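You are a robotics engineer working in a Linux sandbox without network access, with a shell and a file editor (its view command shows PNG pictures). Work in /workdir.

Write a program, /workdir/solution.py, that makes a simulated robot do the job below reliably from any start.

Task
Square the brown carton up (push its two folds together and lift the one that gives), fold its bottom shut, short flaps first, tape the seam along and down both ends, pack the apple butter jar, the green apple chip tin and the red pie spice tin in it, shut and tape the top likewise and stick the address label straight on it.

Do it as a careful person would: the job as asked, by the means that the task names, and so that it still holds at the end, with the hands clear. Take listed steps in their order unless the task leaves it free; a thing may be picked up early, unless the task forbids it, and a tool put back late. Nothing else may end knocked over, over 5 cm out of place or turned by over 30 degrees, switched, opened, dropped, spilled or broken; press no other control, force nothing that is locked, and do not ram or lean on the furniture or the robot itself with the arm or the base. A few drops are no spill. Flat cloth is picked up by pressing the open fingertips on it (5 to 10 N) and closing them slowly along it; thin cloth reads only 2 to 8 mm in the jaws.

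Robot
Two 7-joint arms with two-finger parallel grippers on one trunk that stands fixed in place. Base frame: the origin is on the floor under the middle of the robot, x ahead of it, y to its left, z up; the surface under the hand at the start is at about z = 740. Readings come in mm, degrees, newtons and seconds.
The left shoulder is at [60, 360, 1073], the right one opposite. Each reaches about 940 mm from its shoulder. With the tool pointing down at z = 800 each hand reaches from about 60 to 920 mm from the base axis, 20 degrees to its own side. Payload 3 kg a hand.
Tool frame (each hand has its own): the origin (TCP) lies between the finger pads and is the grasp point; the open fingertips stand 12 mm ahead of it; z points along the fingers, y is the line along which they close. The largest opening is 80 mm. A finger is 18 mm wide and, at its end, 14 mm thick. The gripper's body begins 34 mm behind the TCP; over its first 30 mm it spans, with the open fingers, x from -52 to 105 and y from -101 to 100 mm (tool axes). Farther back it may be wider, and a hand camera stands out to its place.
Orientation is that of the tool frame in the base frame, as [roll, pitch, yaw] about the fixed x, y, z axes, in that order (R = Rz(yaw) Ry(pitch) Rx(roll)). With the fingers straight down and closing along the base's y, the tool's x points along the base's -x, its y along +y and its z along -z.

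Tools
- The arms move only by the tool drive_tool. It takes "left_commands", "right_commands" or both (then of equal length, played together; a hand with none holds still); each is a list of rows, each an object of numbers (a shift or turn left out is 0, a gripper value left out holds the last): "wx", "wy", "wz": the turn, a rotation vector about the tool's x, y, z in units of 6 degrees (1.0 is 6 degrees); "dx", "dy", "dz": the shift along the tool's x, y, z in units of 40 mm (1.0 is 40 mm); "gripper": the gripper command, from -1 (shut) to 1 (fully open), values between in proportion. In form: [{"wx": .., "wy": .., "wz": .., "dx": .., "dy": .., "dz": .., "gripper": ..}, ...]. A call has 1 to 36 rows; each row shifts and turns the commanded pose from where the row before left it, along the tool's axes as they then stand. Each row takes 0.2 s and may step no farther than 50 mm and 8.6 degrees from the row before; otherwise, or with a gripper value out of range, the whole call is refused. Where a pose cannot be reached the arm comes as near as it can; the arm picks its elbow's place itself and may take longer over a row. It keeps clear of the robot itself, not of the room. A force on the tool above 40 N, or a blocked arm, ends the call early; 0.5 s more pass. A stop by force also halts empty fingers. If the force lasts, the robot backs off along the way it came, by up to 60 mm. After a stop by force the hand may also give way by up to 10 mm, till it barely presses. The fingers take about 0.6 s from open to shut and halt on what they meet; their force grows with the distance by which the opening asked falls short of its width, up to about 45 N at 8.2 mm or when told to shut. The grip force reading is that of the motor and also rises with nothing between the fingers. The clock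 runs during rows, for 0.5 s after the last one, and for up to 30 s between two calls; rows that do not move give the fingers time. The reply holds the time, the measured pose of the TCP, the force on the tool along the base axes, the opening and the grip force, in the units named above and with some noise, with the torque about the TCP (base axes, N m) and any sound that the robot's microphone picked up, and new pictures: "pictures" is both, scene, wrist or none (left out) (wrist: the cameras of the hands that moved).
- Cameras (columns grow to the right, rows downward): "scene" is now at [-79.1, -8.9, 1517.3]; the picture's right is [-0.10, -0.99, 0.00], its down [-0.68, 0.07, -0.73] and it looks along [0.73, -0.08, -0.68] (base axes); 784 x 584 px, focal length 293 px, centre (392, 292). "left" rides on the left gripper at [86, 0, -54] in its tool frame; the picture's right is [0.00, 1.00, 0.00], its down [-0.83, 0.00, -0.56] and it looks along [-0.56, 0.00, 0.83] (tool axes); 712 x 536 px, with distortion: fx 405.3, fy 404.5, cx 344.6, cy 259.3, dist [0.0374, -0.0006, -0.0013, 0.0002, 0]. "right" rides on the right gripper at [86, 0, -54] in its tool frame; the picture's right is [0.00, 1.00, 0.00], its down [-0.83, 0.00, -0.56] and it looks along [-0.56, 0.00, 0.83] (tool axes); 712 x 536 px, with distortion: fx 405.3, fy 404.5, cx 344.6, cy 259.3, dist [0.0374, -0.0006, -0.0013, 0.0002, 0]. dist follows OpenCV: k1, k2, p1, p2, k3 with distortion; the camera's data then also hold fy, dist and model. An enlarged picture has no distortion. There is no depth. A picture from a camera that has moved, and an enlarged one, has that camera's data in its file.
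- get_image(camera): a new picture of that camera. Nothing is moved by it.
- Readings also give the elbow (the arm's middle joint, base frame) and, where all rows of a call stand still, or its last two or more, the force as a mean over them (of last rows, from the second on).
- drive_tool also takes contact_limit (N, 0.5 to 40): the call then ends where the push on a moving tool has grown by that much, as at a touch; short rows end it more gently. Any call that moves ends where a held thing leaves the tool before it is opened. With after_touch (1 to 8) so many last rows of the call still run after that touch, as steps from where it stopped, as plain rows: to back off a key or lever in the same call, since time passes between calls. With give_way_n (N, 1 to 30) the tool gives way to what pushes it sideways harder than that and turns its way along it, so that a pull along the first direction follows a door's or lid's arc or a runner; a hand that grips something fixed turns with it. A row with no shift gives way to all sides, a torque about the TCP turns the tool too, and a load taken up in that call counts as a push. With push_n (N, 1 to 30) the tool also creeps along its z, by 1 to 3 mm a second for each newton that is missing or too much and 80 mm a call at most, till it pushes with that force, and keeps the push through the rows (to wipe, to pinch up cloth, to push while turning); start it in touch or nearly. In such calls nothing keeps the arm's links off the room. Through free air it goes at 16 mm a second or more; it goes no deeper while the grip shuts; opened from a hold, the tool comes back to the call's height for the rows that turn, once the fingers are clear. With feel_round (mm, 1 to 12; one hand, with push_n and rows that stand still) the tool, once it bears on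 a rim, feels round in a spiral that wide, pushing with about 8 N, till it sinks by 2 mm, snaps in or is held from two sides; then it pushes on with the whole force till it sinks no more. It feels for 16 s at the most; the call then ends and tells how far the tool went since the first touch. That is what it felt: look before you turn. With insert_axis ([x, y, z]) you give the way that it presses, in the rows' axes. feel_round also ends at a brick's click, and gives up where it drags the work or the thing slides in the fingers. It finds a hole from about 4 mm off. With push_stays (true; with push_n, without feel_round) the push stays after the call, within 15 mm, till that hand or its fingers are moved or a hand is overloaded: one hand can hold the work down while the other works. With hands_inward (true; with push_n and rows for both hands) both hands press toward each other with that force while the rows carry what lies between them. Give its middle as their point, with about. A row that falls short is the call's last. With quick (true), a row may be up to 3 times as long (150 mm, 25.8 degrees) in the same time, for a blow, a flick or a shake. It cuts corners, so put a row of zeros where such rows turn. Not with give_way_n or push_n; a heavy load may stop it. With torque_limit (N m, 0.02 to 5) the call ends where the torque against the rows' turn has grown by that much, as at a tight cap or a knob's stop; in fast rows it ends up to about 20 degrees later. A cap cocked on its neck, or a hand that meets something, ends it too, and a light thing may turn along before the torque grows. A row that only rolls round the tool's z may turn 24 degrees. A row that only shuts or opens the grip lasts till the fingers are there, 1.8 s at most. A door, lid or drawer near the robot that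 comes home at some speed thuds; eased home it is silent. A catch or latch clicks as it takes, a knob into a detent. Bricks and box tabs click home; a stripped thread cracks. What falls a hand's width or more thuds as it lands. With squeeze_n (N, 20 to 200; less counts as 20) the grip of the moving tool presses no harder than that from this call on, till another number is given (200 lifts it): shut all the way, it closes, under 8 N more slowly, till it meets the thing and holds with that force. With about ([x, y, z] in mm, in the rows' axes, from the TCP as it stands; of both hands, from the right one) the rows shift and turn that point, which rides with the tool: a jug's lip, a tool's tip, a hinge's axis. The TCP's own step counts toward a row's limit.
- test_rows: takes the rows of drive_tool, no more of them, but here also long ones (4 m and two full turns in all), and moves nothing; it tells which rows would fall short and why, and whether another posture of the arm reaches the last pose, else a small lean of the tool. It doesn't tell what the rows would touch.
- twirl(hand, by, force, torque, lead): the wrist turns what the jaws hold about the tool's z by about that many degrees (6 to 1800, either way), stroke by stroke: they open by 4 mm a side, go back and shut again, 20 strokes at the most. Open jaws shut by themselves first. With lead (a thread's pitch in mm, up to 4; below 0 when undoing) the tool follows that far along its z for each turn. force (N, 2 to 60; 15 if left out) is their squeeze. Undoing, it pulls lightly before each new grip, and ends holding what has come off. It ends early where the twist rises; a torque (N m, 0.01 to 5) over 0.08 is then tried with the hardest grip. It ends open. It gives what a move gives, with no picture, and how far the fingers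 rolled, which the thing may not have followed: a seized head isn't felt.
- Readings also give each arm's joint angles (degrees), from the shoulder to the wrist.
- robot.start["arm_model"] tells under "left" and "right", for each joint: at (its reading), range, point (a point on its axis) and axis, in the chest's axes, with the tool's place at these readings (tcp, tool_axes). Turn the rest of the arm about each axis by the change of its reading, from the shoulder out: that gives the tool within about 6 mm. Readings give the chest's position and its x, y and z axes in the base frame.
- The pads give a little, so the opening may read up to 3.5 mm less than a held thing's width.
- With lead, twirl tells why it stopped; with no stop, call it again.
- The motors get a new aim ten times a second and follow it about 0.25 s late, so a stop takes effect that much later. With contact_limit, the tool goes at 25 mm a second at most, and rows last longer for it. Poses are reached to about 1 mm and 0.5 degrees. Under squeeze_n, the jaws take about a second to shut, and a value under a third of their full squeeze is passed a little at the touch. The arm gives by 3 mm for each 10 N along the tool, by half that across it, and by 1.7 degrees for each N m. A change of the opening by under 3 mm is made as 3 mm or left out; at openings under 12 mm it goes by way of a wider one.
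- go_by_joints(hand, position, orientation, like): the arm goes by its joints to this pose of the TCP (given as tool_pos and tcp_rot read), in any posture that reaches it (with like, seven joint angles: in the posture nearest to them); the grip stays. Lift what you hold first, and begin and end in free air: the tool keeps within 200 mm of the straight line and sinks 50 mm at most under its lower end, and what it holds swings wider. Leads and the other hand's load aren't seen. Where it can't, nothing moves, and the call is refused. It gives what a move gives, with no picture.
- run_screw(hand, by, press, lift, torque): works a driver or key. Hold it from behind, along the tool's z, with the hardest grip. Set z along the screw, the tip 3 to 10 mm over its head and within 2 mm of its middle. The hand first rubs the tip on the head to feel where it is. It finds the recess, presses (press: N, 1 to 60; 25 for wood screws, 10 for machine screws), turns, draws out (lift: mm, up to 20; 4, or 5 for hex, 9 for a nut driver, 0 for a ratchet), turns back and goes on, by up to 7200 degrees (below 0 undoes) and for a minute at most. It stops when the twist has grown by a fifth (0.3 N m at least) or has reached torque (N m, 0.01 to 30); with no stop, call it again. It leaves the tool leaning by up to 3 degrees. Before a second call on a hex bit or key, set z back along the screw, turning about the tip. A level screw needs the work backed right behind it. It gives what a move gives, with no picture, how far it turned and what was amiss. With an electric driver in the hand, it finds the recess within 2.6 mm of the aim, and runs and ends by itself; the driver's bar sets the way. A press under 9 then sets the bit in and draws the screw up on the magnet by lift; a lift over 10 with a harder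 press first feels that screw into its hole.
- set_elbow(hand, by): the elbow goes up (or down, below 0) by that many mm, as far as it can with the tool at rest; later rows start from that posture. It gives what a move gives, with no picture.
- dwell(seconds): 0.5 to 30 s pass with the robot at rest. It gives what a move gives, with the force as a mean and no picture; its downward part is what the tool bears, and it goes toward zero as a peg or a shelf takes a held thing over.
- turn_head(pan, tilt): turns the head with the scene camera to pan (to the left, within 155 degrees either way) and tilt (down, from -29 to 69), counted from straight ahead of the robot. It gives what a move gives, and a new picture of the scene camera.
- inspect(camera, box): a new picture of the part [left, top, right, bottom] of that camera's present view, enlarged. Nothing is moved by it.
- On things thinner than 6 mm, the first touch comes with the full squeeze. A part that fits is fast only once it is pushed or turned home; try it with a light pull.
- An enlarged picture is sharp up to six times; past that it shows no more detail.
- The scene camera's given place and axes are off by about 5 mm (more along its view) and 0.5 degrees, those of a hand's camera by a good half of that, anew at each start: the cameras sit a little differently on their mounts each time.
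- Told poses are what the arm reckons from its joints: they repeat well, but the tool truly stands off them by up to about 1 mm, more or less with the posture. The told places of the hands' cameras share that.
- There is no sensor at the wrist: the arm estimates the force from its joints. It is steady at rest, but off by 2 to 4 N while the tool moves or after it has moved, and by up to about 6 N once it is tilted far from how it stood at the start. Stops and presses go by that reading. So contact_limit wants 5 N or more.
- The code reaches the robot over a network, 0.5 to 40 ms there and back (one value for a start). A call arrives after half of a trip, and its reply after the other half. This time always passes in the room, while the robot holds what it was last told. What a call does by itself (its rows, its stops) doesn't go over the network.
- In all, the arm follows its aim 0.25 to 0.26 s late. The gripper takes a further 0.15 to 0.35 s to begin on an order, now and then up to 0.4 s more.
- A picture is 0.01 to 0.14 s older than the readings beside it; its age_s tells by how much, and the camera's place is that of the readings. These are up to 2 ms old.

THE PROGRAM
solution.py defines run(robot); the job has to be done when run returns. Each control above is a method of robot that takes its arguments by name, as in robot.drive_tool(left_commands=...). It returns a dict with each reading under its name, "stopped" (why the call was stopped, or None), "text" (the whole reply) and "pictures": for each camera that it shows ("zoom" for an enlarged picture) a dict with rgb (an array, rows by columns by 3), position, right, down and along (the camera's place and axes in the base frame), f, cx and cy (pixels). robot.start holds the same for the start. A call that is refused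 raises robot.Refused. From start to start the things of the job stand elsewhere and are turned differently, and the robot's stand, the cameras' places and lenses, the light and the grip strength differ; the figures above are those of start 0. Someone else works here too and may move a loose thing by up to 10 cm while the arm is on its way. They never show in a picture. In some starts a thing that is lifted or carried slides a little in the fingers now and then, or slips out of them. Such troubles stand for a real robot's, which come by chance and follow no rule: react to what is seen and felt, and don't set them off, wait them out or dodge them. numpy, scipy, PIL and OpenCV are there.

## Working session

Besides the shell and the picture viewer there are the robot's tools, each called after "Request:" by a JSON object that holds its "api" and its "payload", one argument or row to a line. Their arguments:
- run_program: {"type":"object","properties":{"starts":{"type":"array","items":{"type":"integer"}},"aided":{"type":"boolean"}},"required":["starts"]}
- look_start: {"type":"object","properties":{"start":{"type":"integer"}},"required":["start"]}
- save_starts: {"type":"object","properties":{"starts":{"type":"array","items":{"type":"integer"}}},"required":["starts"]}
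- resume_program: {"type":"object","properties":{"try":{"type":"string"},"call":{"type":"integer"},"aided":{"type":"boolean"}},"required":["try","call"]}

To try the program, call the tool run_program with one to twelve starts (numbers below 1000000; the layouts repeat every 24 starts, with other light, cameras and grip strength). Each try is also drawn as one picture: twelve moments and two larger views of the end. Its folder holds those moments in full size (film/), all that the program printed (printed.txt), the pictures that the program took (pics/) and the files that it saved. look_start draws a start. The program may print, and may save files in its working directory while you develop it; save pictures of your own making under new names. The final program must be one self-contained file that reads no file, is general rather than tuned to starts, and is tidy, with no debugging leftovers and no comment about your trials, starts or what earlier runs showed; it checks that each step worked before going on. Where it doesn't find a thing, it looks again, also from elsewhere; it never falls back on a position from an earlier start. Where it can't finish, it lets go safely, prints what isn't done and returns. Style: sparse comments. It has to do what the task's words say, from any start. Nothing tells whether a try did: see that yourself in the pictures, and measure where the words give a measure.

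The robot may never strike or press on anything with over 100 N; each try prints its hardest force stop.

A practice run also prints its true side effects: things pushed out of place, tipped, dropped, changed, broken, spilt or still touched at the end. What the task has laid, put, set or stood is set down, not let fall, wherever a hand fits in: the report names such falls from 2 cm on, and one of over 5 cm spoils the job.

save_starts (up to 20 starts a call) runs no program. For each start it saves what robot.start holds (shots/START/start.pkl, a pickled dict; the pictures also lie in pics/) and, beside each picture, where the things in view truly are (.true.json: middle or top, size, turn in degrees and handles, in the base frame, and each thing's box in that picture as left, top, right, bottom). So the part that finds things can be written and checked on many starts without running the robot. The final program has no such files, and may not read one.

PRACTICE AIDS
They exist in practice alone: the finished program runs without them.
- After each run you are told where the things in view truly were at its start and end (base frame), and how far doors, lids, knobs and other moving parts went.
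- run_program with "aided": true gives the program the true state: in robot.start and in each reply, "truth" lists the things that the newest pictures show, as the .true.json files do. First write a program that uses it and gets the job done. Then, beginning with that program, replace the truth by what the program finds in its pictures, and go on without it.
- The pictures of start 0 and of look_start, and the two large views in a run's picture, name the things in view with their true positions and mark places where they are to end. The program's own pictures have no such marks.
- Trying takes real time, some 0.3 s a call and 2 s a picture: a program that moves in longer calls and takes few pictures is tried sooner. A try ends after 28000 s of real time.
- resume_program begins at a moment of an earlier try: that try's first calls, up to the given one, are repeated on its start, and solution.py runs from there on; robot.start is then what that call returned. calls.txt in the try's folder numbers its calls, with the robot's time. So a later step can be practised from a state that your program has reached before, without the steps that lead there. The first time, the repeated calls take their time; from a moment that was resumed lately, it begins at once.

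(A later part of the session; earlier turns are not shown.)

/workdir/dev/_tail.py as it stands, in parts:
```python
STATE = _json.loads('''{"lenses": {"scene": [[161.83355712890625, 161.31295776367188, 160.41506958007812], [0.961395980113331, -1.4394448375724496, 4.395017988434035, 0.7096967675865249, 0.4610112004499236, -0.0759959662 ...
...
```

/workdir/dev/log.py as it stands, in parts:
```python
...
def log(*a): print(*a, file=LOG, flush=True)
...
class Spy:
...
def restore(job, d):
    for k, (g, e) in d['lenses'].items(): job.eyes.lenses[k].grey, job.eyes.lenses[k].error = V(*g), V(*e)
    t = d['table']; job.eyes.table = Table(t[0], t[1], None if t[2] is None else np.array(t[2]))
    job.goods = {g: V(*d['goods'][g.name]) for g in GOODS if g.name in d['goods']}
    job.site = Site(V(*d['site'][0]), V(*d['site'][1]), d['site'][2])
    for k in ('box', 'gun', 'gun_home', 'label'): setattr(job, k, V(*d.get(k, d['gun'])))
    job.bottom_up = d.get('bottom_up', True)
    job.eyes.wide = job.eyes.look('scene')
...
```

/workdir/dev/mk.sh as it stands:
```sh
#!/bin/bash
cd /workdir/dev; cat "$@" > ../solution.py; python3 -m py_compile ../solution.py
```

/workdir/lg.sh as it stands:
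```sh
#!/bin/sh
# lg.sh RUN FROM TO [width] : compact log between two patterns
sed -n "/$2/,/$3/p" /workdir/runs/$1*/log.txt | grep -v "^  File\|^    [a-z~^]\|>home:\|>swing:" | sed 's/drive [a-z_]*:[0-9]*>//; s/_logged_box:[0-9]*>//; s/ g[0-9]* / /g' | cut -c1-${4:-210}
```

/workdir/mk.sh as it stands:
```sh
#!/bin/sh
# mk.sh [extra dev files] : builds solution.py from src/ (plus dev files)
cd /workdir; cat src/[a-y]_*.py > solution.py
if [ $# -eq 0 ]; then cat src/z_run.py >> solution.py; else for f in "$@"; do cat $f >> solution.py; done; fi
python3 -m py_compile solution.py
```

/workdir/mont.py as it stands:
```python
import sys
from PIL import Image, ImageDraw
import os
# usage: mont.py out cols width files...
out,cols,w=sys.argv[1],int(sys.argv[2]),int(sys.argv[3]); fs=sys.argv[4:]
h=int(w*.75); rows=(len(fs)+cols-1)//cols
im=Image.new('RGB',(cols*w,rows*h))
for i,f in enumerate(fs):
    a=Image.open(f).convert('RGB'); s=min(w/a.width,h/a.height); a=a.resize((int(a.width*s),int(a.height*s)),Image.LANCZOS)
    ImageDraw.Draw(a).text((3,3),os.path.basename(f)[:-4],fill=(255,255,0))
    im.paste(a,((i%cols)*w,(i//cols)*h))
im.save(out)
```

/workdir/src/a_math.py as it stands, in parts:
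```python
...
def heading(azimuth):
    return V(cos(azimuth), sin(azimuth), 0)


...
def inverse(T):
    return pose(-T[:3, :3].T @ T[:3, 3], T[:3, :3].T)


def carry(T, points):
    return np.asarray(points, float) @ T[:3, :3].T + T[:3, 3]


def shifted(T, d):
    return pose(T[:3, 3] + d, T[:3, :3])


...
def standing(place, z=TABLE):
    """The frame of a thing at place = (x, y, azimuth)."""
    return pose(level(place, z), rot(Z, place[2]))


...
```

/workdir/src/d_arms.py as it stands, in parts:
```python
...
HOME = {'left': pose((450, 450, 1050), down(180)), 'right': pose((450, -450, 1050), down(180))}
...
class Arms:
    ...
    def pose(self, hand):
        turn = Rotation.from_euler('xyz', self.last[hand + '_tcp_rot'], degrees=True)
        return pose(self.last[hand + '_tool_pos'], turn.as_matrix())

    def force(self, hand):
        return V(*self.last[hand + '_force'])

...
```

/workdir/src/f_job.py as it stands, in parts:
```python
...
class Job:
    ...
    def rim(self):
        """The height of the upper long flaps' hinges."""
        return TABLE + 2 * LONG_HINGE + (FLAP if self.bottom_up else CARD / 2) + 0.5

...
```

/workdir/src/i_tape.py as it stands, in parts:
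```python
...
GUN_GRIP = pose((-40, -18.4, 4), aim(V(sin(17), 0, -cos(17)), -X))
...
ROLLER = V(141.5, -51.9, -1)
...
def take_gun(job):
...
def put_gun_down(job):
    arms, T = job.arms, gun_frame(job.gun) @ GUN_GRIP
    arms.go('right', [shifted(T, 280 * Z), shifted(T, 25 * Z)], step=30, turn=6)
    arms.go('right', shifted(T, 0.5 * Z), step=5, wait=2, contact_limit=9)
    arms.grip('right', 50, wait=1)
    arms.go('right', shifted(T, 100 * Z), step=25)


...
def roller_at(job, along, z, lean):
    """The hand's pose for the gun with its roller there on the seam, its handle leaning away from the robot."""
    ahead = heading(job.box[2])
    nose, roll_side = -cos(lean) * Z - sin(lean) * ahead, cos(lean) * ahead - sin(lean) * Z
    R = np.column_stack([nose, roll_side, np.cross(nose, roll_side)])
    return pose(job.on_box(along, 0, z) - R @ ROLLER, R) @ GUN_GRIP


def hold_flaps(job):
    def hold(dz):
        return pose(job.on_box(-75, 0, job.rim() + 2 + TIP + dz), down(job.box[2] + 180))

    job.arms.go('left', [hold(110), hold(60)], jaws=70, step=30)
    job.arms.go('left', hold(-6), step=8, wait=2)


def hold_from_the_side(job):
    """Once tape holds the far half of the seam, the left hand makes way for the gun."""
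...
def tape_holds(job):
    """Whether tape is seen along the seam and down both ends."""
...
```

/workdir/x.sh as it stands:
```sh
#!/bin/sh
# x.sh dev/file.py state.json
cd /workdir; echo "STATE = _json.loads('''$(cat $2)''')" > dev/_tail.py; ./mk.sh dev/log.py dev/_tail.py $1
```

```bash
cd /workdir; ls runs | tail -12; ls runs/050_start0 runs/050_start0/pics; ./lg.sh 050 "== fold2" "== tape2" 230; cat dev/x3.py; cat dev/x4.py
```

```text
041_start8
042_start0
043_start0
043_start3
043_start8
044_start0
045_start0
046_start0
047_start0
048_start0
049_start0
050_start0
runs/050_start0:
calls.txt
film
film.png
log.txt
pics
printed.txt
solution.py
state_erect.json
state_fold2.json
state_gunback.json
state_label.json
state_pack.json
state_press.json
state_tape2.json

runs/050_start0/pics:
291_scene.json
291_scene.png
292_zoom.json
292_zoom.png
293_zoom.json
293_zoom.png
296_left.json
296_left.png
305_left.json
305_left.png
308_zoom.json
308_zoom.png
309_zoom.json
309_zoom.png
312_left.json
312_left.png
321_left.json
321_left.png
323_zoom.json
323_zoom.png
324_zoom.json
324_zoom.png
328_left.json
328_left.png
337_left.json
337_left.png
342_zoom.json
342_zoom.png
344_left.json
344_left.png
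352_zoom.json
352_zoom.png
354_left.json
354_left.png
363_zoom.json
363_zoom.png
365_left.json
365_left.png
376_zoom.json
376_zoom.png
378_left.json
378_left.png
385_zoom.json
385_zoom.png
387_left.json
387_left.png
390_zoom.json
390_zoom.png
392_right.json
392_right.png
420_zoom.json
420_zoom.png
424_left.json
424_left.png
428_zoom.json
428_zoom.png
430_right.json
430_right.png
432_zoom.json
432_zoom.png
434_left.json
434_left.png
436_zoom.json
436_zoom.png
438_right.json
438_right.png
442_right.json
442_right.png
445_right.json
445_right.png
454_zoom.json
454_zoom.png
456_left.json
456_left.png
472_zoom.json
472_zoom.png
474_left.json
474_left.png
== fold2 done, call 338, t=734 box [614.    8.    1.2]
339 [733.6] inspe search:724>zoom_across:686  [616.0, -64.0, 792.0] -179.0 90
340 [736.3] locate_gun:1193 |r p666.3,-536.3,881.8 F-0.9,1.9,0.0 o49.7 q-8,24,-8,121,17,18,-22 
341 [736.3] get_i take_gun:1231>locate_gun:1194  [616.0, -64.0, 792.0] -179.0 90
342 [737.5] grip_gun:1202 |r p691.0,-540.6,814.0 F-1.3,1.4,0.7 o49.7 q-10,36,-4,114,19,14,-24 
343 [740.0] grip_gun:1203 |r p690.9,-540.9,772.3 F-1.0,1.2,0.4 o49.7 q-12,42,-2,112,20,10,-25 
344 [741.5] grip_gun:1205 |r p690.7,-541.0,772.3 F-0.8,1.0,0.8 o22.1 q-12,42,-2,112,20,10,-25 
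345 [744.1] take_gun:1237 |r p690.2,-541.4,891.4 F-1.5,1.1,-3.3 o22.1 q-8,27,-8,116,15,21,-20 
346 [748.3] hold_flaps:1267 |l p537.0,5.5,917.4 F-0.7,0.6,0.0 o69.6 q17,20,20,117,-10,44,44 
347 [751.0] hold_flaps:1268 |l p537.8,5.0,857.5 F-1.9,0.2,12.3 o68.6 q19,27,18,117,-13,38,47 
348 [757.1] run_tape:1293 |r p811.9,5.2,1074.1 F-2.0,-1.1,-3.7 o22.1 q9,54,11,54,69,70,82 
349 [759.2] run_tape:1294 |r p801.6,4.5,968.9 F-2.0,0.0,-4.2 o22.1 q8,59,12,60,70,67,72 
350 [761.2] run_tape:1295 |r p777.5,3.8,969.0 F1.5,-1.2,-4.8 o22.1 q7,53,13,70,72,65,67 heard: rip
351 [764.9] run_tape:1296 |r p801.0,5.1,1021.7 F-3.1,-0.1,-4.6 o22.1 q8,57,12,56,68,72,87 
352 [767.9] run_tape:1297 |r p716.3,3.3,1024.2 F-1.6,-1.8,3.0 o22.1 q6,38,13,87,76,67,76 heard: snap, rip, rip
353 [769.2] hold_from_the_side:1280 |l p536.7,6.4,876.3 F-0.7,1.4,-0.6 o69.6 q18,25,19,118,-12,40,46 
354 [774.0] hold_from_the_side:1281 |l p620.8,58.1,884.8 F-2.5,-0.1,-0.9 o59.5 q-16,35,42,117,46,28,-112 
355 [775.7] hold_from_the_side:1283 |l p621.0,57.2,858.9 F-3.1,-1.6,12.3 o59.5 q-16,38,42,116,46,26,-114 
356 [778.7] run_tape:1299 |r p599.5,1.4,1023.4 F-2.0,-0.7,3.8 o22.1 q5,21,16,114,84,64,66 heard: rip, rip
357 [784.4] run_tape:1300 |r p362.2,-1.7,959.4 F-4.9,-1.7,-4.7 o22.3 q12,-4,26,160,137,65,-46 heard: rip
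358 [786.9] run_tape:1301 |r p362.1,-1.0,890.4 F-3.9,-0.6,-4.0 o22.3 q10,13,24,157,136,70,-58 
359 [789.1] run_tape:1304 |r p406.0,0.0,934.0 F-10.6,-0.4,-2.6 o22.1 q9,6,24,151,126,60,-24 heard: snap, rip
360 [792.4] run_tape:1307 |r p467.5,0.2,1069.5 F-3.3,-0.9,-4.2 o22.1 q7,-7,21,141,102,58,31 heard: snap
361 [796.6] run_tape:1309 |l p448.7,450.1,1050.1 F-0.3,0.3,-0.4 o59.5 q-52,-31,37,147,20,60,-30 
362 [798.1] run_tape:1310 |r p606.2,1.9,1113.1 F-2.4,-1.0,-3.5 o22.1 q4,12,17,113,83,63,65 
363 [804.5] put_gun_down:1242 |r p691.4,-541.7,798.3 F-1.3,1.8,-3.2 o22.1 q-16,38,0,114,10,12,-17 
364 [806.4] put_gun_down:1243 |r p691.1,-541.4,772.8 F0.0,-0.1,-2.3 o22.1 q-16,41,1,113,10,9,-18 
365 [807.6] put_gun_down:1244 |r p691.6,-541.1,773.5 F-0.1,0.2,0.9 o49.9 q-16,41,1,113,10,9,-18 
366 [809.1] put_gun_down:1245 |r p691.1,-541.5,872.3 F-1.1,0.9,-1.0 o49.9 q-15,29,-1,116,9,18,-16 
368 [812.0] inspe locate_box:779  [619.0, -63.0, 792.0] -179.0 90
      box standing [615.3   8.3   1.4] [91.  85.5 90.  86.6 90.1]
     contrast [18 19 18 18 19 19 21 22 21 19 21 20 19 19 20 18 18 20 20]
     contrast [143 132 129  90  11   6  11   9   9   8  10  13  13  14  11  14  14  16  38 124]
369 [814.9] tape_holds:1331 |l p650.8,128.5,964.6 F-0.9,0.2,-0.5 o79.4 q-24,32,52,104,-30,59,-38 
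370 [818.1] look_over:689 |l p706.2,7.4,900.6 F-1.2,1.1,0.6 o79.4 q-6,59,54,75,-48,70,-114 
371 [818.1] get_i tape_holds:1332>look_over:690 back T=90.3 front T=90.3 left B=89.7 left T=90.0 left wall=89.9 right T=90.0 right wall=89.9 [619.0, -63.0, 792.0] -179.0 90
     contrast [ 9  7  8  9  8  9  9  8  7  5  3  2  1 22 85 89 90 86 83 80]
372 [821.0] tape_holds:1334 |l p650.9,129.0,965.0 F-0.3,0.5,-0.7 o79.4 q-25,32,53,105,-30,58,-38 
(np.float64(1.0), np.float64(0.75), np.float64(0.35))
== tape2 done, call 372, t=821 box [615.3   8.3   1.4]
BASE = STATE['call']
FAR, NEAR, CUT = 5, -70, -38
def run(robot):
    spy = Spy(robot); job = Job(spy); restore(job, STATE); arms = job.arms
    take_gun(job); hold_flaps(job)
    top = job.rim() + 1.75
    def at(along, dz, lean): return roller_at(job, along, top + dz, lean)
    def go(*way, **k):
        arms.go('right', list(way), **k); log('     tq', arms.last['right_torque'], 'roller', carry(inverse(standing(job.box, top)) @ arms.pose('right') @ inverse(GUN_GRIP), ROLLER))
    go(shifted(arms.aimed['right'], 200 * Z), at(145, 50, 5), step=30, turn=6)
    go(at(135, -55, FAR), step=20, wait=2)
    for a in (119, 116, 113, 110): go(at(a, -55, FAR), step=5, wait=2)
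    job.eyes.look('right')
    go(at(110, -20, FAR), step=6, wait=2)
    go(*[at(103.75 + 7 * cos(a), 9 * sin(a), FAR + a * (15 - FAR) / 90) for a in (0, 30, 60, 90)], step=6, wait=2)
    go(at(20, 9, 15), step=8, wait=2)
    job.eyes.look('right'); job.eyes.look('left')
    hold_from_the_side(job)
    go(at(-40, 9, 15), step=10, wait=2)
    go(at(-100, 9, 15), step=10, wait=2)
    for a in range(15, 91, 15): go(at(-103.75 - 8 * sin(a), 9 * cos(a), 15 + a * (NEAR - 15) / 90), step=12, turn=5, wait=2)
    for z in (-20, -45, -73): go(at(-111.5, z, NEAR), step=8, wait=2)
    for l in np.linspace(NEAR, CUT, 5)[1:]: go(at(-113, -73, l), turn=3, wait=2)
    go(at(-135, -68, CUT), at(-135, 40, -15), step=15, turn=4)
    T = arms.aimed['left']
    arms.go('left', [shifted(T, 30 * Z), shifted(T, 80 * Z + 80 * heading(job.box[2] + 90)), HOME['left']], step=30)
    arms.go('right', at(-60, 90, 5), step=30, turn=6)
    arms.go('right', shifted(gun_frame(job.gun) @ GUN_GRIP, 280 * Z), step=30, turn=6)
    job.eyes.zoom_at(job.box, 150, 260)
    R = aim(sin(30) * X - cos(30) * Z, Y)
    arms.go('left', [pose((700, 250, 1000), R), pose((830, 150, 930), R)], jaws=80, wait=2); job.eyes.look('left')
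BASE = 212
def run(robot):
    spy = Spy(robot); job = Job(spy); restore(job, STATE); arms = job.arms
    top = job.rim() + 1.75
    def at(along, dz, lean): return roller_at(job, along, top + dz, lean)
    def go(*way, **k):
        arms.go('right', list(way), **k); log('     tq', arms.last['right_torque'], 'roller', carry(inverse(standing(job.box, top)) @ arms.pose('right') @ inverse(GUN_GRIP), ROLLER))
    arms.aimed['right'] = at(-111.5, -73, -70)
    go(at(-115, -73, -70), wait=1)
    T = arms.aimed['left']
    target = job.on_box(-104, 0, top - 40)
    cam = target + V(-75, 290, 150)
    R = aim(-sin(25) * Y - cos(25) * Z, Y)
    U = pose(cam - R @ V(86, 0, -54), R)
    def see():
        uv = job.eyes.look('left').project(target)
        spy.inspect(camera='left', box=[uv[0] - 110, uv[1] - 90, uv[0] + 110, uv[1] + 75])
    arms.go('left', [shifted(T, 30 * Z), shifted(T, 80 * Z + 140 * Y), shifted(U, 60 * Y + 40 * Z), U], jaws=80, step=30, wait=2)
    see()
    for l in (-55, -46):
        go(at(-115, -73, l), turn=3, wait=2); see()
    for z, l in ((-65, -42), (-60, -38), (-55, -34)):
        go(at(-115, z, l), turn=3, wait=2); see()
    go(at(-135, -50, -34), step=5, wait=2); see()
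    go(at(-135, 40, -15), step=15, turn=4); see()
```

```bash
cd /workdir; ./lg.sh 049 "^1" "== tape1" 230; ls runs/049_start0/pics; cat runs/049_start0/printed.txt | tail -20
```

```text
177 [0.0] get_i run_stages:1550>restore:1542 back B=41.5 front B=37.5 [611.0, -68.0, 861.0] 2.0 90
178 [0.0] inspe search:724>zoom_across:686 back B=41.5 front B=37.5 [611.0, -68.0, 861.0] 2.0 90
179 [368.6] locate_gun:1192 |r p666.1,-534.7,882.2 F-1.7,1.3,-0.3 o49.7 q3,26,-18,121,28,20,-30 
180 [368.6] get_i take_gun:1230>locate_gun:1193 back B=41.5 [611.0, -68.0, 861.0] 2.0 90
181 [369.8] grip_gun:1201 |r p691.4,-538.6,814.2 F-0.4,0.3,1.0 o49.7 q-2,37,-12,113,32,16,-34 
182 [372.3] grip_gun:1202 |r p690.1,-539.1,772.8 F-2.1,0.6,0.3 o49.7 q-4,42,-9,111,34,12,-36 
183 [373.6] grip_gun:1204 |r p690.0,-539.0,772.8 F-3.2,0.3,1.8 o22.1 q-4,42,-9,111,34,12,-36 
184 [376.2] take_gun:1236 |r p690.7,-539.6,892.0 F-2.0,1.1,-4.0 o22.1 q3,28,-18,116,26,23,-28 
185 [380.3] hold_flaps:1266 |l p536.3,1.1,984.8 F0.6,0.5,0.5 o70.1 q23,14,15,114,-4,53,42 
186 [383.1] hold_flaps:1267 |l p536.4,0.4,926.4 F-1.0,-1.4,13.9 o69.1 q24,19,14,116,-6,45,43 
187 [389.0] run_tape:1292 |r p803.4,3.8,1142.3 F-2.4,-1.4,-5.0 o22.1 q14,50,1,53,75,76,86 
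188 [391.2] run_tape:1293 |r p792.4,4.2,1038.3 F-2.4,-1.9,-4.5 o22.1 q15,52,-1,62,79,74,75 
189 [393.1] run_tape:1294 |r p769.2,2.9,1038.7 F2.8,-0.5,-4.2 o22.1 q15,45,-0,72,80,72,70 
190 [396.9] run_tape:1295 |r p791.7,4.2,1091.7 F-0.4,-0.6,-3.0 o22.1 q14,51,-0,57,77,78,90 heard: rip, rip
191 [399.8] run_tape:1296 |r p707.0,1.7,1093.4 F-2.2,-1.0,2.5 o22.1 q16,32,-1,87,80,75,80 heard: rip, rip
192 [401.2] hold_from_the_side:1279 |l p535.9,1.8,944.5 F-0.3,-0.1,-0.1 o70.1 q23,17,14,116,-6,48,43 
193 [405.9] hold_from_the_side:1280 |l p618.8,55.3,952.8 F-2.9,0.2,0.3 o60.0 q13,20,9,116,63,43,-114 heard: rip
194 [407.7] hold_from_the_side:1282 |l p619.0,53.8,928.1 F-5.5,-2.7,15.0 o60.0 q15,22,7,116,66,42,-118 
195 [410.6] run_tape:1298 |r p589.9,-2.8,1090.9 F-4.6,-0.8,-1.1 o22.1 q18,13,1,114,84,70,72 heard: rip, rip
196 [416.2] run_tape:1299 |r p352.4,-9.8,1030.1 F-4.3,-1.1,-2.5 o22.1 q25,-19,14,163,133,58,-33 heard: rip
197 [418.7] run_tape:1300 |r p352.7,-9.5,961.4 F-4.8,-1.9,-4.9 o22.1 q23,-5,14,162,136,66,-45 heard: rip
198 [420.9] run_tape:1303 |r p399.0,-7.9,1004.2 F-5.1,-0.4,-3.0 o22.1 q22,-8,11,154,122,58,-14 
199 [421.8] run_tape:1303 |r p406.1,-7.3,1011.4 F-11.0,-2.3,-0.7 o22.1 q22,-8,11,153,119,57,-8 
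200 [422.8] run_tape:1303 |r p411.0,-6.8,1017.2 F-9.0,-0.9,-2.1 o22.1 q22,-8,11,152,117,57,-4 
201 [423.7] run_tape:1303 |r p417.0,-7.2,1023.8 F-9.8,-1.6,-1.5 o22.1 q22,-9,10,151,116,57,-1 
202 [424.7] run_tape:1303 |r p423.7,-7.5,1031.7 F-9.4,-2.3,-0.8 o22.1 q21,-9,10,150,114,57,3 heard: snap
203 [427.4] run_tape:1306 |r p458.5,-6.6,1140.0 F-2.9,-1.1,-4.5 o22.1 q20,-15,8,141,96,57,42 
204 [431.8] run_tape:1308 |l p449.4,450.4,1049.8 F-1.4,-0.4,0.3 o60.0 q-18,-24,5,147,2,58,-14 
205 [433.3] run_tape:1309 |r p597.1,-2.5,1183.9 F-2.9,-1.0,-3.3 o22.1 q16,6,4,111,82,68,72 
206 [439.6] put_gun_down:1241 |r p690.9,-538.6,798.4 F-1.5,0.8,-3.0 o22.1 q-9,38,-6,113,23,13,-27 
207 [441.6] put_gun_down:1242 |r p691.2,-539.0,772.9 F-1.0,0.4,-2.1 o22.1 q-10,42,-4,112,24,10,-28 
208 [442.8] put_gun_down:1243 |r p691.2,-539.0,773.0 F-0.7,-0.1,1.1 o49.9 q-10,42,-4,112,24,10,-28 
209 [444.1] put_gun_down:1244 |r p691.0,-539.1,872.8 F-1.1,-0.1,-0.3 o49.9 q-6,29,-9,116,20,20,-24 
211 [447.1] inspe locate_box:778  [613.0, -67.0, 861.0] 2.0 90
      box standing [609.8   4.7   2.2] [90.4 85.3 90.  85.7 90.3]
     contrast [20 19 19 20 19 20 20 18 17 19 19 19 21 20 19 18 19 17 19]
     contrast [121 121 122 116 116 116 118 114 106 113 121 111 116 120 120 116 111  38  10   8]
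212 [450.5] tape_holds:1330 |l p647.5,127.8,1034.0 F-0.9,-0.4,0.0 o79.9 q4,17,20,102,-6,62,-52 
213 [454.4] look_over:689 |l p705.6,6.9,969.4 F-0.3,-0.4,-0.7 o79.9 q8,44,30,74,-22,68,-123 
214 [454.4] get_i tape_holds:1331>look_over:690 back B=90.1 back T=1.7 front B=90.1 left B=89.8 left wall=89.9 right B=89.8 right wall=89.9 [613.0, -67.0, 861.0] 2.0 90
     contrast [ 97 101 104 102  99  99  99  97  95  94  95  96  94  92  92  91  89  74   9   6]
215 [457.2] tape_holds:1333 |l p647.0,126.7,1033.2 F-0.2,-0.1,0.0 o79.9 q4,17,19,102,-6,62,-52 
(np.float64(1.0), np.float64(0.95), np.float64(0.9))
== tape1 done, call 215, t=457 box [609.8   4.7   2.2]
215_scene.json
215_scene.png
216_zoom.json
216_zoom.png
218_right.json
218_right.png
252_zoom.json
252_zoom.png
255_left.json
255_left.png
260_zoom.json
260_zoom.png
272_zoom.json
272_zoom.png
283_zoom.json
283_zoom.png
285_left.json
285_left.png
290_zoom.json
290_zoom.png
291_zoom.json
291_zoom.png
294_left.json
294_left.png
303_left.json
303_left.png
305_zoom.json
305_zoom.png
306_zoom.json
306_zoom.png
309_left.json
309_left.png
318_left.json
318_left.png
320_zoom.json
320_zoom.png
321_zoom.json
321_zoom.png
324_left.json
324_left.png
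334_zoom.json
334_zoom.png
335_zoom.json
335_zoom.png
336_zoom.json
336_zoom.png
338_left.json
338_left.png
340_left.json
340_left.png
345_left.json
345_left.png
348_zoom.json
348_zoom.png
349_zoom.json
349_zoom.png
350_zoom.json
350_zoom.png
352_left.json
352_left.png
354_left.json
354_left.png
359_left.json
359_left.png
Trying again: stopped in row 7 (left hand): the force on the tool passed its limit at 47 N (the readings are from after the stop); the commanded pose is now the measured one
Trying again: the red pie spice tin is not where it was
FAILED pack at call 311: the red pie spice tin is not where it was
```

```bash
cd /workdir; python3 mont.py v/a.png 3 520 runs/049_start0/pics/252_zoom.png runs/049_start0/pics/255_left.png runs/049_start0/pics/283_zoom.png runs/050_start0/pics/292_zoom.png runs/050_start0/pics/420_zoom.png runs/050_start0/pics/424_left.png; sed -n 170,216p runs/050_start0/calls.txt | cut -c1-200
```

```text
170 352.5 s drive_tool
171 355.5 s drive_tool
172 358.8 s drive_tool
173 358.9 s inspect
174 362.4 s drive_tool
175 362.4 s get_image
176 365.8 s drive_tool
177 365.8 s get_image
178 365.9 s inspect
179 368.6 s drive_tool
180 368.6 s get_image
181 369.8 s drive_tool
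182 372.3 s drive_tool
183 373.6 s drive_tool
184 376.2 s drive_tool
185 380.3 s drive_tool
186 383.1 s drive_tool
187 389.4 s drive_tool
188 391.5 s drive_tool
189 393.5 s drive_tool
190 397.2 s drive_tool
191 400.2 s drive_tool
192 401.5 s drive_tool
193 406.3 s drive_tool
194 408.0 s drive_tool
195 411.0 s drive_tool
196 416.5 s drive_tool
197 419.1 s drive_tool
198 421.2 s drive_tool
199 422.2 s drive_tool
200 423.1 s drive_tool
201 424.1 s drive_tool
202 425.0 s drive_tool
203 427.8 s drive_tool
204 431.9 s drive_tool
205 433.5 s drive_tool
206 439.9 s drive_tool
207 441.8 s drive_tool
208 442.9 s drive_tool
209 444.4 s drive_tool
210 447.4 s drive_tool
211 447.4 s inspect
212 450.1 s drive_tool
213 453.3 s drive_tool
214 453.3 s get_image
215 456.1 s drive_tool
216 458.8 s drive_tool
```

View /workdir/v/a.png

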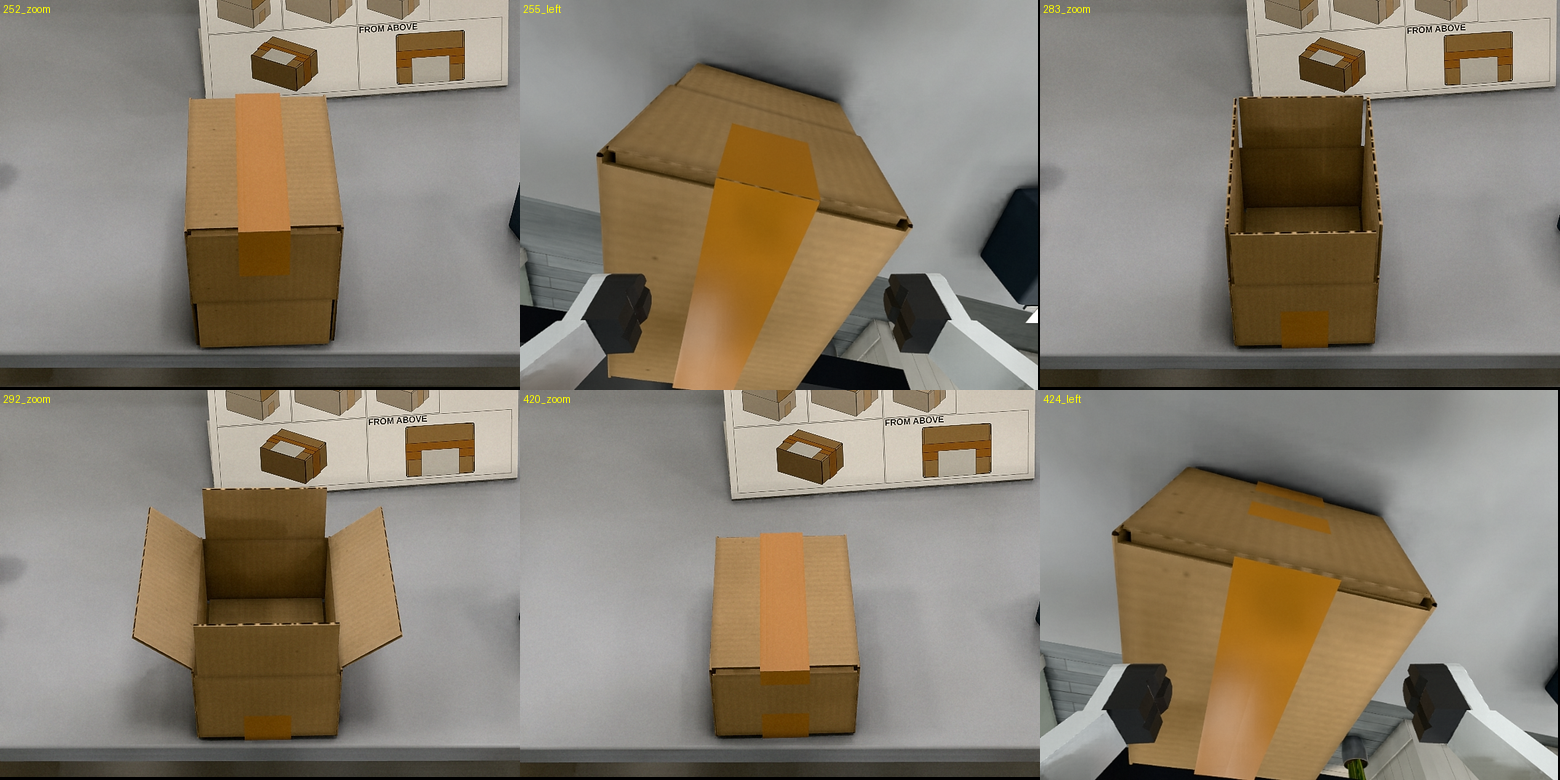

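```bash
cd /workdir; for r in 045 046 047 048; do echo == $r; grep -c . runs/${r}_start0/log.txt; done; grep -v "^  File" runs/046_start0/log.txt | sed 's/drive [a-z_]*:[0-9]*>//; s/ g[0-9]* q[-0-9,]*//' | cut -c1-150 | sed -n 8,70p
```

```text
== 045
11
== 046
72
== 047
8
== 048
34
184 [376.2] drive take_gun:1236 |r p690.7,-539.6,892.0 F-2.0,1.1,-4.0 o22.1 
185 [380.3] drive hold_flaps:1266 |l p536.3,1.1,984.8 F0.6,0.5,0.5 o70.1 
186 [383.1] drive hold_flaps:1267 |l p536.4,0.4,926.4 F-1.0,-1.4,13.9 o69.1 
187 [389.0] drive  |r p802.4,4.2,1143.0 F-2.6,-1.1,-4.1 o22.1 
     tq [-0.17, -0.32, -0.23] roller [145.7   0.8  50.3]
188 [391.2] drive  |r p793.0,4.5,1038.2 F-2.4,-1.9,-4.1 o22.1 
     tq [-0.18, -0.28, -0.39] roller [135.2   0.4 -54.2]
189 [392.9] drive  |r p776.6,4.3,1038.8 F-1.8,-1.3,-4.0 o22.1 
     tq [0.03, -0.18, -0.18] roller [118.8   0.7 -53.6]
190 [394.1] drive  |r p773.8,4.3,1038.2 F-1.2,-1.0,-4.0 o22.1 
     tq [-0.11, -0.19, -0.13] roller [116.    0.7 -54.2]
191 [395.2] drive  |r p771.3,3.7,1038.7 F1.1,-0.7,-3.8 o22.1 
     tq [-0.05, -0.63, 0.0] roller [116.    0.3 -54.4]
192 [396.4] drive  |r p769.3,3.5,1038.8 F3.2,-0.8,-4.2 o22.1 
     tq [0.01, -1.05, -0.05] roller [115.9   0.3 -54.8]
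193 [396.4] get_i  back B=89.9 front B=89.8 left B=89.7 left wall=89.9 right B=89.7 right wall=89.9 [611.0, -68.0, 862.0] 2.0 90
194 [398.6] drive  |r p768.6,2.7,1073.8 F2.2,-1.0,-5.6 o22.1 heard: rip
     tq [-0.07, -1.02, -0.42] roller [115.4  -1.1 -19.8]
195 [401.5] drive  |r p792.2,3.7,1092.1 F-1.0,-2.3,-2.8 o22.1 heard: rip
     tq [-0.13, -0.43, -0.3] roller [104.2  -0.3  11. ]
196 [404.7] drive  |r p706.8,2.1,1092.7 F-1.3,-0.8,3.2 o22.1 heard: rip, rip
     tq [-0.08, 0.23, -0.27] roller [16.4  0.7 12.7]
197 [404.7] get_i  back B=90.1 front B=90.2 left B=89.8 left wall=89.9 right B=89.8 right wall=89.9 [611.0, -68.0, 861.0] 2.0 90
198 [404.7] get_i  back B=90.1 front B=90.2 left B=89.8 left wall=89.9 right B=89.8 right wall=89.9 [611.0, -68.0, 861.0] 2.0 90
199 [406.2] drive hold_from_the_side:1279 |l p535.7,1.8,944.1 F-2.3,0.8,-1.0 o70.1 
200 [411.1] drive hold_from_the_side:1280 |l p619.2,54.8,953.1 F-0.7,-1.3,0.2 o60.0 
201 [412.8] drive hold_from_the_side:1282 |l p619.3,54.5,928.1 F-1.8,-0.7,7.7 o59.8 
202 [415.0] drive  |r p646.8,-0.5,1092.2 F-1.4,-1.4,3.0 o22.1 heard: rip
     tq [0.16, 0.22, -0.26] roller [-44.2   0.2  12.5]
203 [417.1] drive  |r p586.3,-2.0,1090.8 F-2.5,-1.3,-3.7 o22.1 heard: rip
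     tq [-0.22, -0.03, -0.25] roller [-103.1    0.2   10.3]
204 [419.1] drive  |r p537.5,-3.7,1104.9 F-2.4,-2.5,-5.4 o22.1 
     tq [0.06, -0.3, -0.37] roller [-108.     0.5    9.5]
205 [420.8] drive  |r p490.0,-5.1,1107.4 F-1.9,-1.1,-4.2 o22.1 
     tq [-0.01, -0.19, -0.18] roller [-109.8    1.     8.5]
206 [422.6] drive  |r p444.2,-6.1,1097.8 F-2.8,-1.0,-3.7 o22.1 
     tq [-0.03, -0.1, -0.31] roller [-111.2    0.6    6.6]
207 [424.3] drive  |r p402.0,-8.3,1077.5 F-2.4,-1.1,-3.6 o22.1 
     tq [-0.06, 0.0, -0.24] roller [-111.4   -0.8    4.9]
208 [426.1] drive  |r p365.2,-9.1,1046.7 F-1.7,-1.5,-3.9 o22.1 
     tq [-0.16, 0.05, -0.14] roller [-112.2   -0.2    2.4]
209 [427.8] drive  |r p336.3,-9.0,1008.7 F-3.5,-1.4,-3.6 o22.1 
     tq [-0.11, 0.0, -0.07] roller [-113.1    0.7    0.9]
210 [429.4] drive  |r p336.0,-8.8,988.9 F-6.1,-1.8,-3.4 o22.1 heard: rip
     tq [-0.29, 0.3, -0.1] roller [-114.1    0.8  -20.1]
211 [431.1] drive  |r p336.2,-9.0,963.3 F-5.3,-1.8,-3.1 o22.1 
     tq [-0.37, 0.31, 0.11] roller [-114.1    0.6  -46. ]
212 [432.9] drive  |r p336.6,-9.7,935.7 F-6.6,-1.0,-3.5 o22.1 
     tq [-0.42, 0.31, 0.05] roller [-113.7    0.2  -73.6]
213 [434.4] drive  |r p350.3,-8.5,957.1 F-3.8,-1.1,-4.9 o22.1 
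     tq [-0.25, -0.15, -0.3] roller [-113.8    1.1  -72.2]
214 [436.0] drive  |r p367.1,-8.4,976.2 F-2.2,-0.9,-4.4 o22.1 
     tq [-0.17, -0.08, -0.13] roller [-113.8    0.1  -71.5]
215 [437.5] drive  |r p387.1,-8.1,992.9 F-2.5,-0.4,-4.4 o22.1 
     tq [-0.22, 0.15, -0.26] roller [-113.5    0.2  -71.2]
216 [439.1] drive  |r p407.2,-6.8,1006.6 F-10.2,-1.3,-2.2 o22.1 
     tq [-0.23, 0.28, -0.02] roller [-117.6    2.5  -72.3]
217 [442.1] drive  |r p457.9,-6.2,1139.9 F-2.2,-1.1,-4.6 o22.1 
     tq [-0.19, -0.19, -0.28] roller [-135.     0.7   41.5]
218 [446.3] drive  |l p449.5,449.9,1050.4 F-0.2,-0.9,-0.8 o60.0 
219 [447.9] drive  |r p596.3,-2.3,1183.9 F-1.6,-0.8,-4.2 o22.1 heard: snap
220 [452.5] drive  |r p689.4,-539.8,1051.6 F-1.3,1.2,-4.5 o22.1 
221 [452.5] inspe   [617.0, -66.0, 861.0] 3.0 90
```

```bash
cd /workdir; grep -v "^  File" runs/048_start0/log.txt | sed 's/drive [a-z_]*:[0-9]*>//; s/ g[0-9]* q[-0-9,]*//' | cut -c1-130; python3 mont.py v/a.png 4 400 runs/048_start0/pics/*zoom.png
```

```text
213 [0.0] get_i restore:1512 
214 [433.9] drive  |r p333.4,-9.4,935.8 F-2.6,-1.0,-4.5 o22.1 
     tq [-0.03, 0.04, -0.23] roller [-116.     0.2  -72. ]
215 [438.1] drive  |l p428.3,190.3,1008.8 F-1.8,-0.4,0.4 o79.9 
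216 [438.1] get_i see:1545 
217 [438.1] inspe see:1546 
218 [440.1] drive  |r p363.8,-8.5,973.7 F-2.5,-0.8,-4.4 o22.1 
     tq [-0.18, 0.01, -0.3] roller [-114.4    0.8  -71.4]
219 [440.1] get_i see:1545 
220 [440.1] inspe see:1546 
221 [441.8] drive  |r p384.9,-8.5,992.5 F-2.8,-1.4,-4.1 o22.1 
     tq [-0.27, -0.16, -0.25] roller [-115.9   -0.4  -71.8]
222 [441.8] get_i see:1545 
223 [441.8] inspe see:1546 
224 [443.2] drive  |r p395.6,-7.7,1007.4 F-2.1,-2.1,-4.7 o22.1 
     tq [-0.14, 0.02, -0.44] roller [-116.4    0.2  -64.4]
225 [443.2] get_i see:1545 
226 [443.2] inspe see:1546 
227 [444.7] drive  |r p407.5,-7.7,1018.9 F-2.1,-1.6,-4.7 o22.1 heard: snap
     tq [-0.22, -0.07, -0.25] roller [-115.1   -0.4  -58.9]
228 [444.7] get_i see:1545 
229 [444.7] inspe see:1546 
230 [446.2] drive  |r p419.0,-7.3,1029.5 F-1.7,-1.5,-3.9 o22.1 
     tq [-0.34, -0.03, -0.25] roller [-115.    -0.3  -53.8]
231 [446.2] get_i see:1545 
232 [446.2] inspe see:1546 
233 [448.2] drive  |r p398.7,-7.5,1033.6 F-0.4,-1.0,-4.2 o22.1 
     tq [-0.07, -0.07, -0.08] roller [-135.3    0.1  -49.7]
234 [448.2] get_i see:1545 
235 [448.2] inspe see:1546 
236 [450.7] drive  |r p457.8,-6.0,1138.8 F-2.4,-0.7,-5.0 o22.1 
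     tq [-0.06, -0.26, -0.53] roller [-135.     0.3   40.4]
237 [450.7] get_i see:1545 
238 [450.7] inspe see:1546 
```

View /workdir/v/a.png

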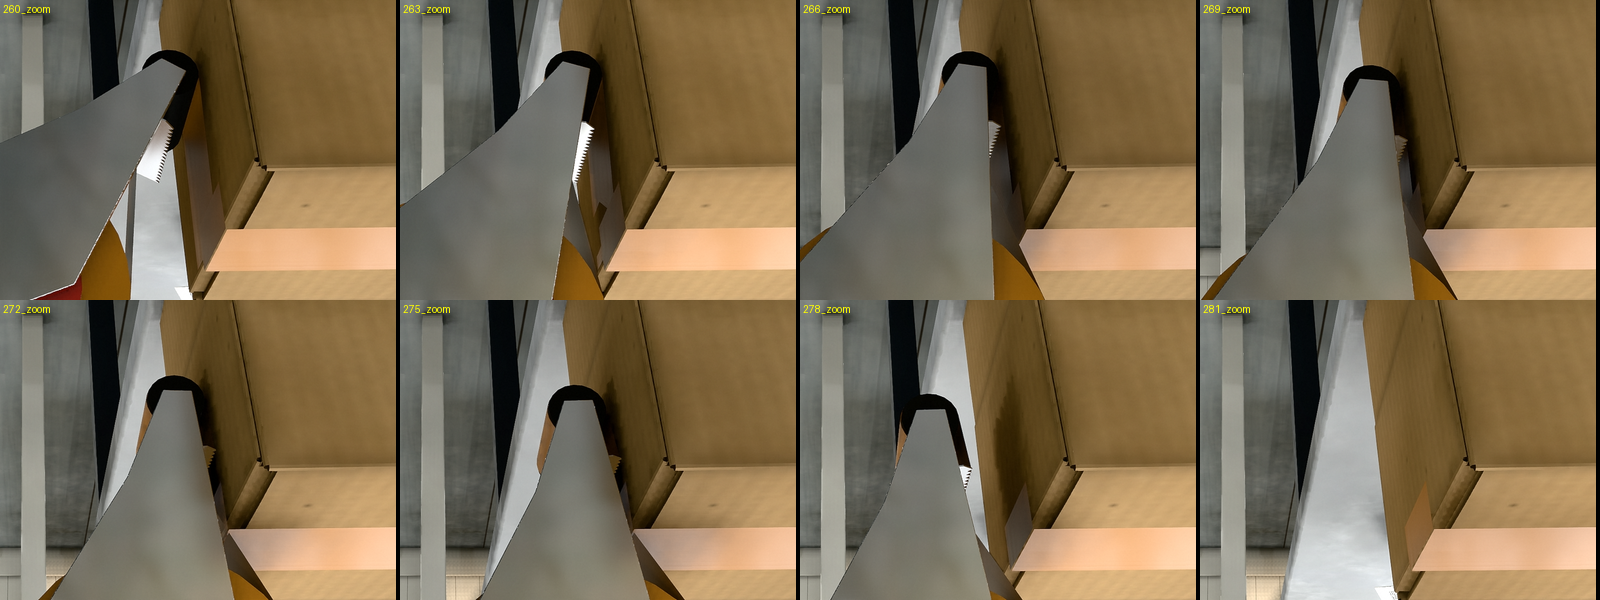

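```bash
cd /workdir; cat > dev/x5.py <<'EOF'
BASE = STATE['call']
def run(robot):
    spy = Spy(robot); job = Job(spy); restore(job, STATE); arms = job.arms
    take_gun(job); hold_flaps(job)
    top = job.rim() + 1.75
    def at(along, dz, lean): return roller_at(job, along, top + dz, lean)
    def go(*way, **k):
        arms.go('right', list(way), **k); log('     left', arms.force('left'), 'roller', carry(inverse(standing(job.box, top)) @ arms.pose('right') @ inverse(GUN_GRIP), ROLLER))
    go(shifted(arms.aimed['right'], 200 * Z), at(145, 50, 5), step=30, turn=6)
    go(at(135, -50, 5), step=20, wait=2)
    go(at(106.5, -50, 5), step=5, wait=2)
    go(at(106.5, -10, 5), step=6, wait=2)
    go(at(106, -2, 7), at(103, 4, 10), at(97, 7.5, 15), step=4, wait=2)
    go(at(20, 8, 15), step=8, wait=2)
    hold_from_the_side(job)
    arms.go('left', shifted(arms.aimed['left'], -3 * Z), wait=2)
    go(at(-95, 8, 15), step=10, wait=2)
    go(at(-97, 8, -20), step=12, turn=5, wait=2)
    go(at(-104, 6, -45), at(-107, 0, -62), step=12, turn=5, wait=2)
    for z in (-20, -45, -66): go(at(-107, z, -62), step=8, wait=2)
    for l in (-50, -44, -41, -38, -35):
        go(at(-107, -66, l), turn=3, wait=2)
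        if 'snap' in arms.last['text']: break
    go(at(-135, -66, l), step=10, wait=1); go(at(-135, 40, -15), step=15, turn=4)
    T = arms.aimed['left']
    arms.go('left', [shifted(T, 30 * Z), shifted(T, 80 * Z + 80 * heading(job.box[2] + 90)), HOME['left']], step=30)
    arms.go('right', at(-60, 90, 5), step=30, turn=6)
    put_gun_down(job)
    log(tape_holds(job))
EOF
./x.sh dev/x5.py runs/044_start0/state_fold1.json; grep -o '"call": [0-9]*' runs/044_start0/state_fold1.json
```

```text
"call": 176
```

Request:
{"api": "resume_program", "payload": {
  "try": "044_start0",
  "call": 176,
  "aided": true
}}

```text
start 0: the program ran to its end; ended at 466 s after 45 calls; force stops 0; side effects: none; picture: runs/051_start0/film.png
truly, at the start (base frame, mm): brown carton middle [646.0, -33.0, 742.0], turned -85.0 degrees; apple butter jar middle [726.0, 272.0, 773.0], turned 1.0 degrees; brown carton inside top [601.0, -38.0, 813.0], turned -85.0 degrees; green apple chip tin middle [732.0, 158.0, 775.0], turned -71.0 degrees; red pie spice tin middle [810.0, 46.0, 767.0], turned 113.0 degrees; address label middle [626.0, -371.0, 815.0], turned -71.0 degrees; brown carton back bottom flap middle [573.0, -181.0, 751.0], turned to 0.0 degrees (shut 90.0, open 0.0); label feeder middle [650.0, -362.0, 777.0], turned -71.0 degrees; brown carton back wall middle [659.0, -173.0, 751.0], turned to 178.0 degrees (shut 90.0, open 0.0); brown carton left bottom flap middle [561.0, -11.0, 748.0], turned to 0.0 degrees (shut 90.0, open 0.0); brown carton left wall middle [643.0, -3.0, 748.0], turned to 2.0 degrees (shut 90.0, open 0.0); brown carton front bottom flap middle [560.0, -42.0, 742.0], turned to 0.0 degrees (shut 90.0, open 0.0); brown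 carton back top flap middle [745.0, -164.0, 751.0], turned to 0.0 degrees (shut 90.0, open 0.0); brown carton left top flap middle [725.0, 5.0, 748.0], turned to 0.0 degrees (shut 90.0, open 0.0); brown carton front top flap middle [731.0, -25.0, 742.0], turned to 0.0 degrees (shut 90.0, open 0.0)
truly, at the end (base frame, mm): brown carton middle [619.0, -66.0, 861.0], turned 3.0 degrees; apple butter jar middle [758.0, 374.0, 773.0], turned 1.0 degrees; brown carton inside top [616.0, 6.0, 906.0], turned 3.0 degrees; green apple chip tin middle [557.0, 375.0, 775.0], turned -85.0 degrees; red pie spice tin middle [662.0, 370.0, 767.0], turned 82.0 degrees; address label middle [626.0, -371.0, 815.0], turned -71.0 degrees; brown carton back bottom flap middle [614.0, 42.0, 912.0], turned to 90.3 degrees (shut 90.0, open 0.0); brown carton right bottom flap middle [682.0, 9.0, 908.0], turned to 90.0 degrees (shut 90.0, open 0.0); brown carton back wall middle [613.0, 78.0, 861.0], turned to 90.1 degrees (shut 90.0, open 0.0); brown carton front bottom flap middle [618.0, -30.0, 912.0], turned to 90.3 degrees (shut 90.0, open 0.0); brown carton left bottom flap middle [550.0, 3.0, 908.0], turned to 90.0 degrees (shut 90.0, open 0.0); brown carton right wall middle [718.0, 10.0, 861.0], turned to 89.9 degrees (shut 90.0, open 0.0); brown carton left wall middle [514.0, 1.0, 861.0], turned to 89.9 degrees (shut 90.0, open 0.0); brown carton back top flap middle [613.0, 76.0, 775.0], turned to 1.8 degrees (shut 90.0, open 0.0); brown carton right top flap middle [718.0, 10.0, 779.0], turned to -0.0 degrees (shut 90.0, open 0.0); brown carton left top flap middle [514.0, 1.0, 779.0], turned to 0.0 degrees (shut 90.0, open 0.0)
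truly, parts that move: brown carton back bottom flap turns from 90 (shut) to 0 (open) degrees: 0 at the start, 0 to 90.3 on the way, 90.3 at the end; brown carton back wall turns from 90 (shut) to 0 (open) degrees: 178 at the start, 90.1 to 178 on the way, 90.1 at the end; brown carton left bottom flap turns from 90 (shut) to 0 (open) degrees: 0 at the start, 0 to 90 on the way, 90 at the end; brown carton left wall turns from 90 (shut) to 0 (open) degrees: 2 at the start, 2 to 89.9 on the way, 89.9 at the end; brown carton front bottom flap turns from 90 (shut) to 0 (open) degrees: 0 at the start, 0 to 90.3 on the way, 90.3 at the end; brown carton back top flap turns from 90 (shut) to 0 (open) degrees: 0 at the start, 0 to 1.8 on the way, 1.8 at the end; brown carton left top flap turns from 90 (shut) to 0 (open) degrees: 0 at the start, 0 to 0 on the way, 0 at the end; brown carton front top flap turns from 90 (shut) to 0 (open) degrees: 0 at the start, -0.4 to 0.8 on the way, -0.4 at the end
```

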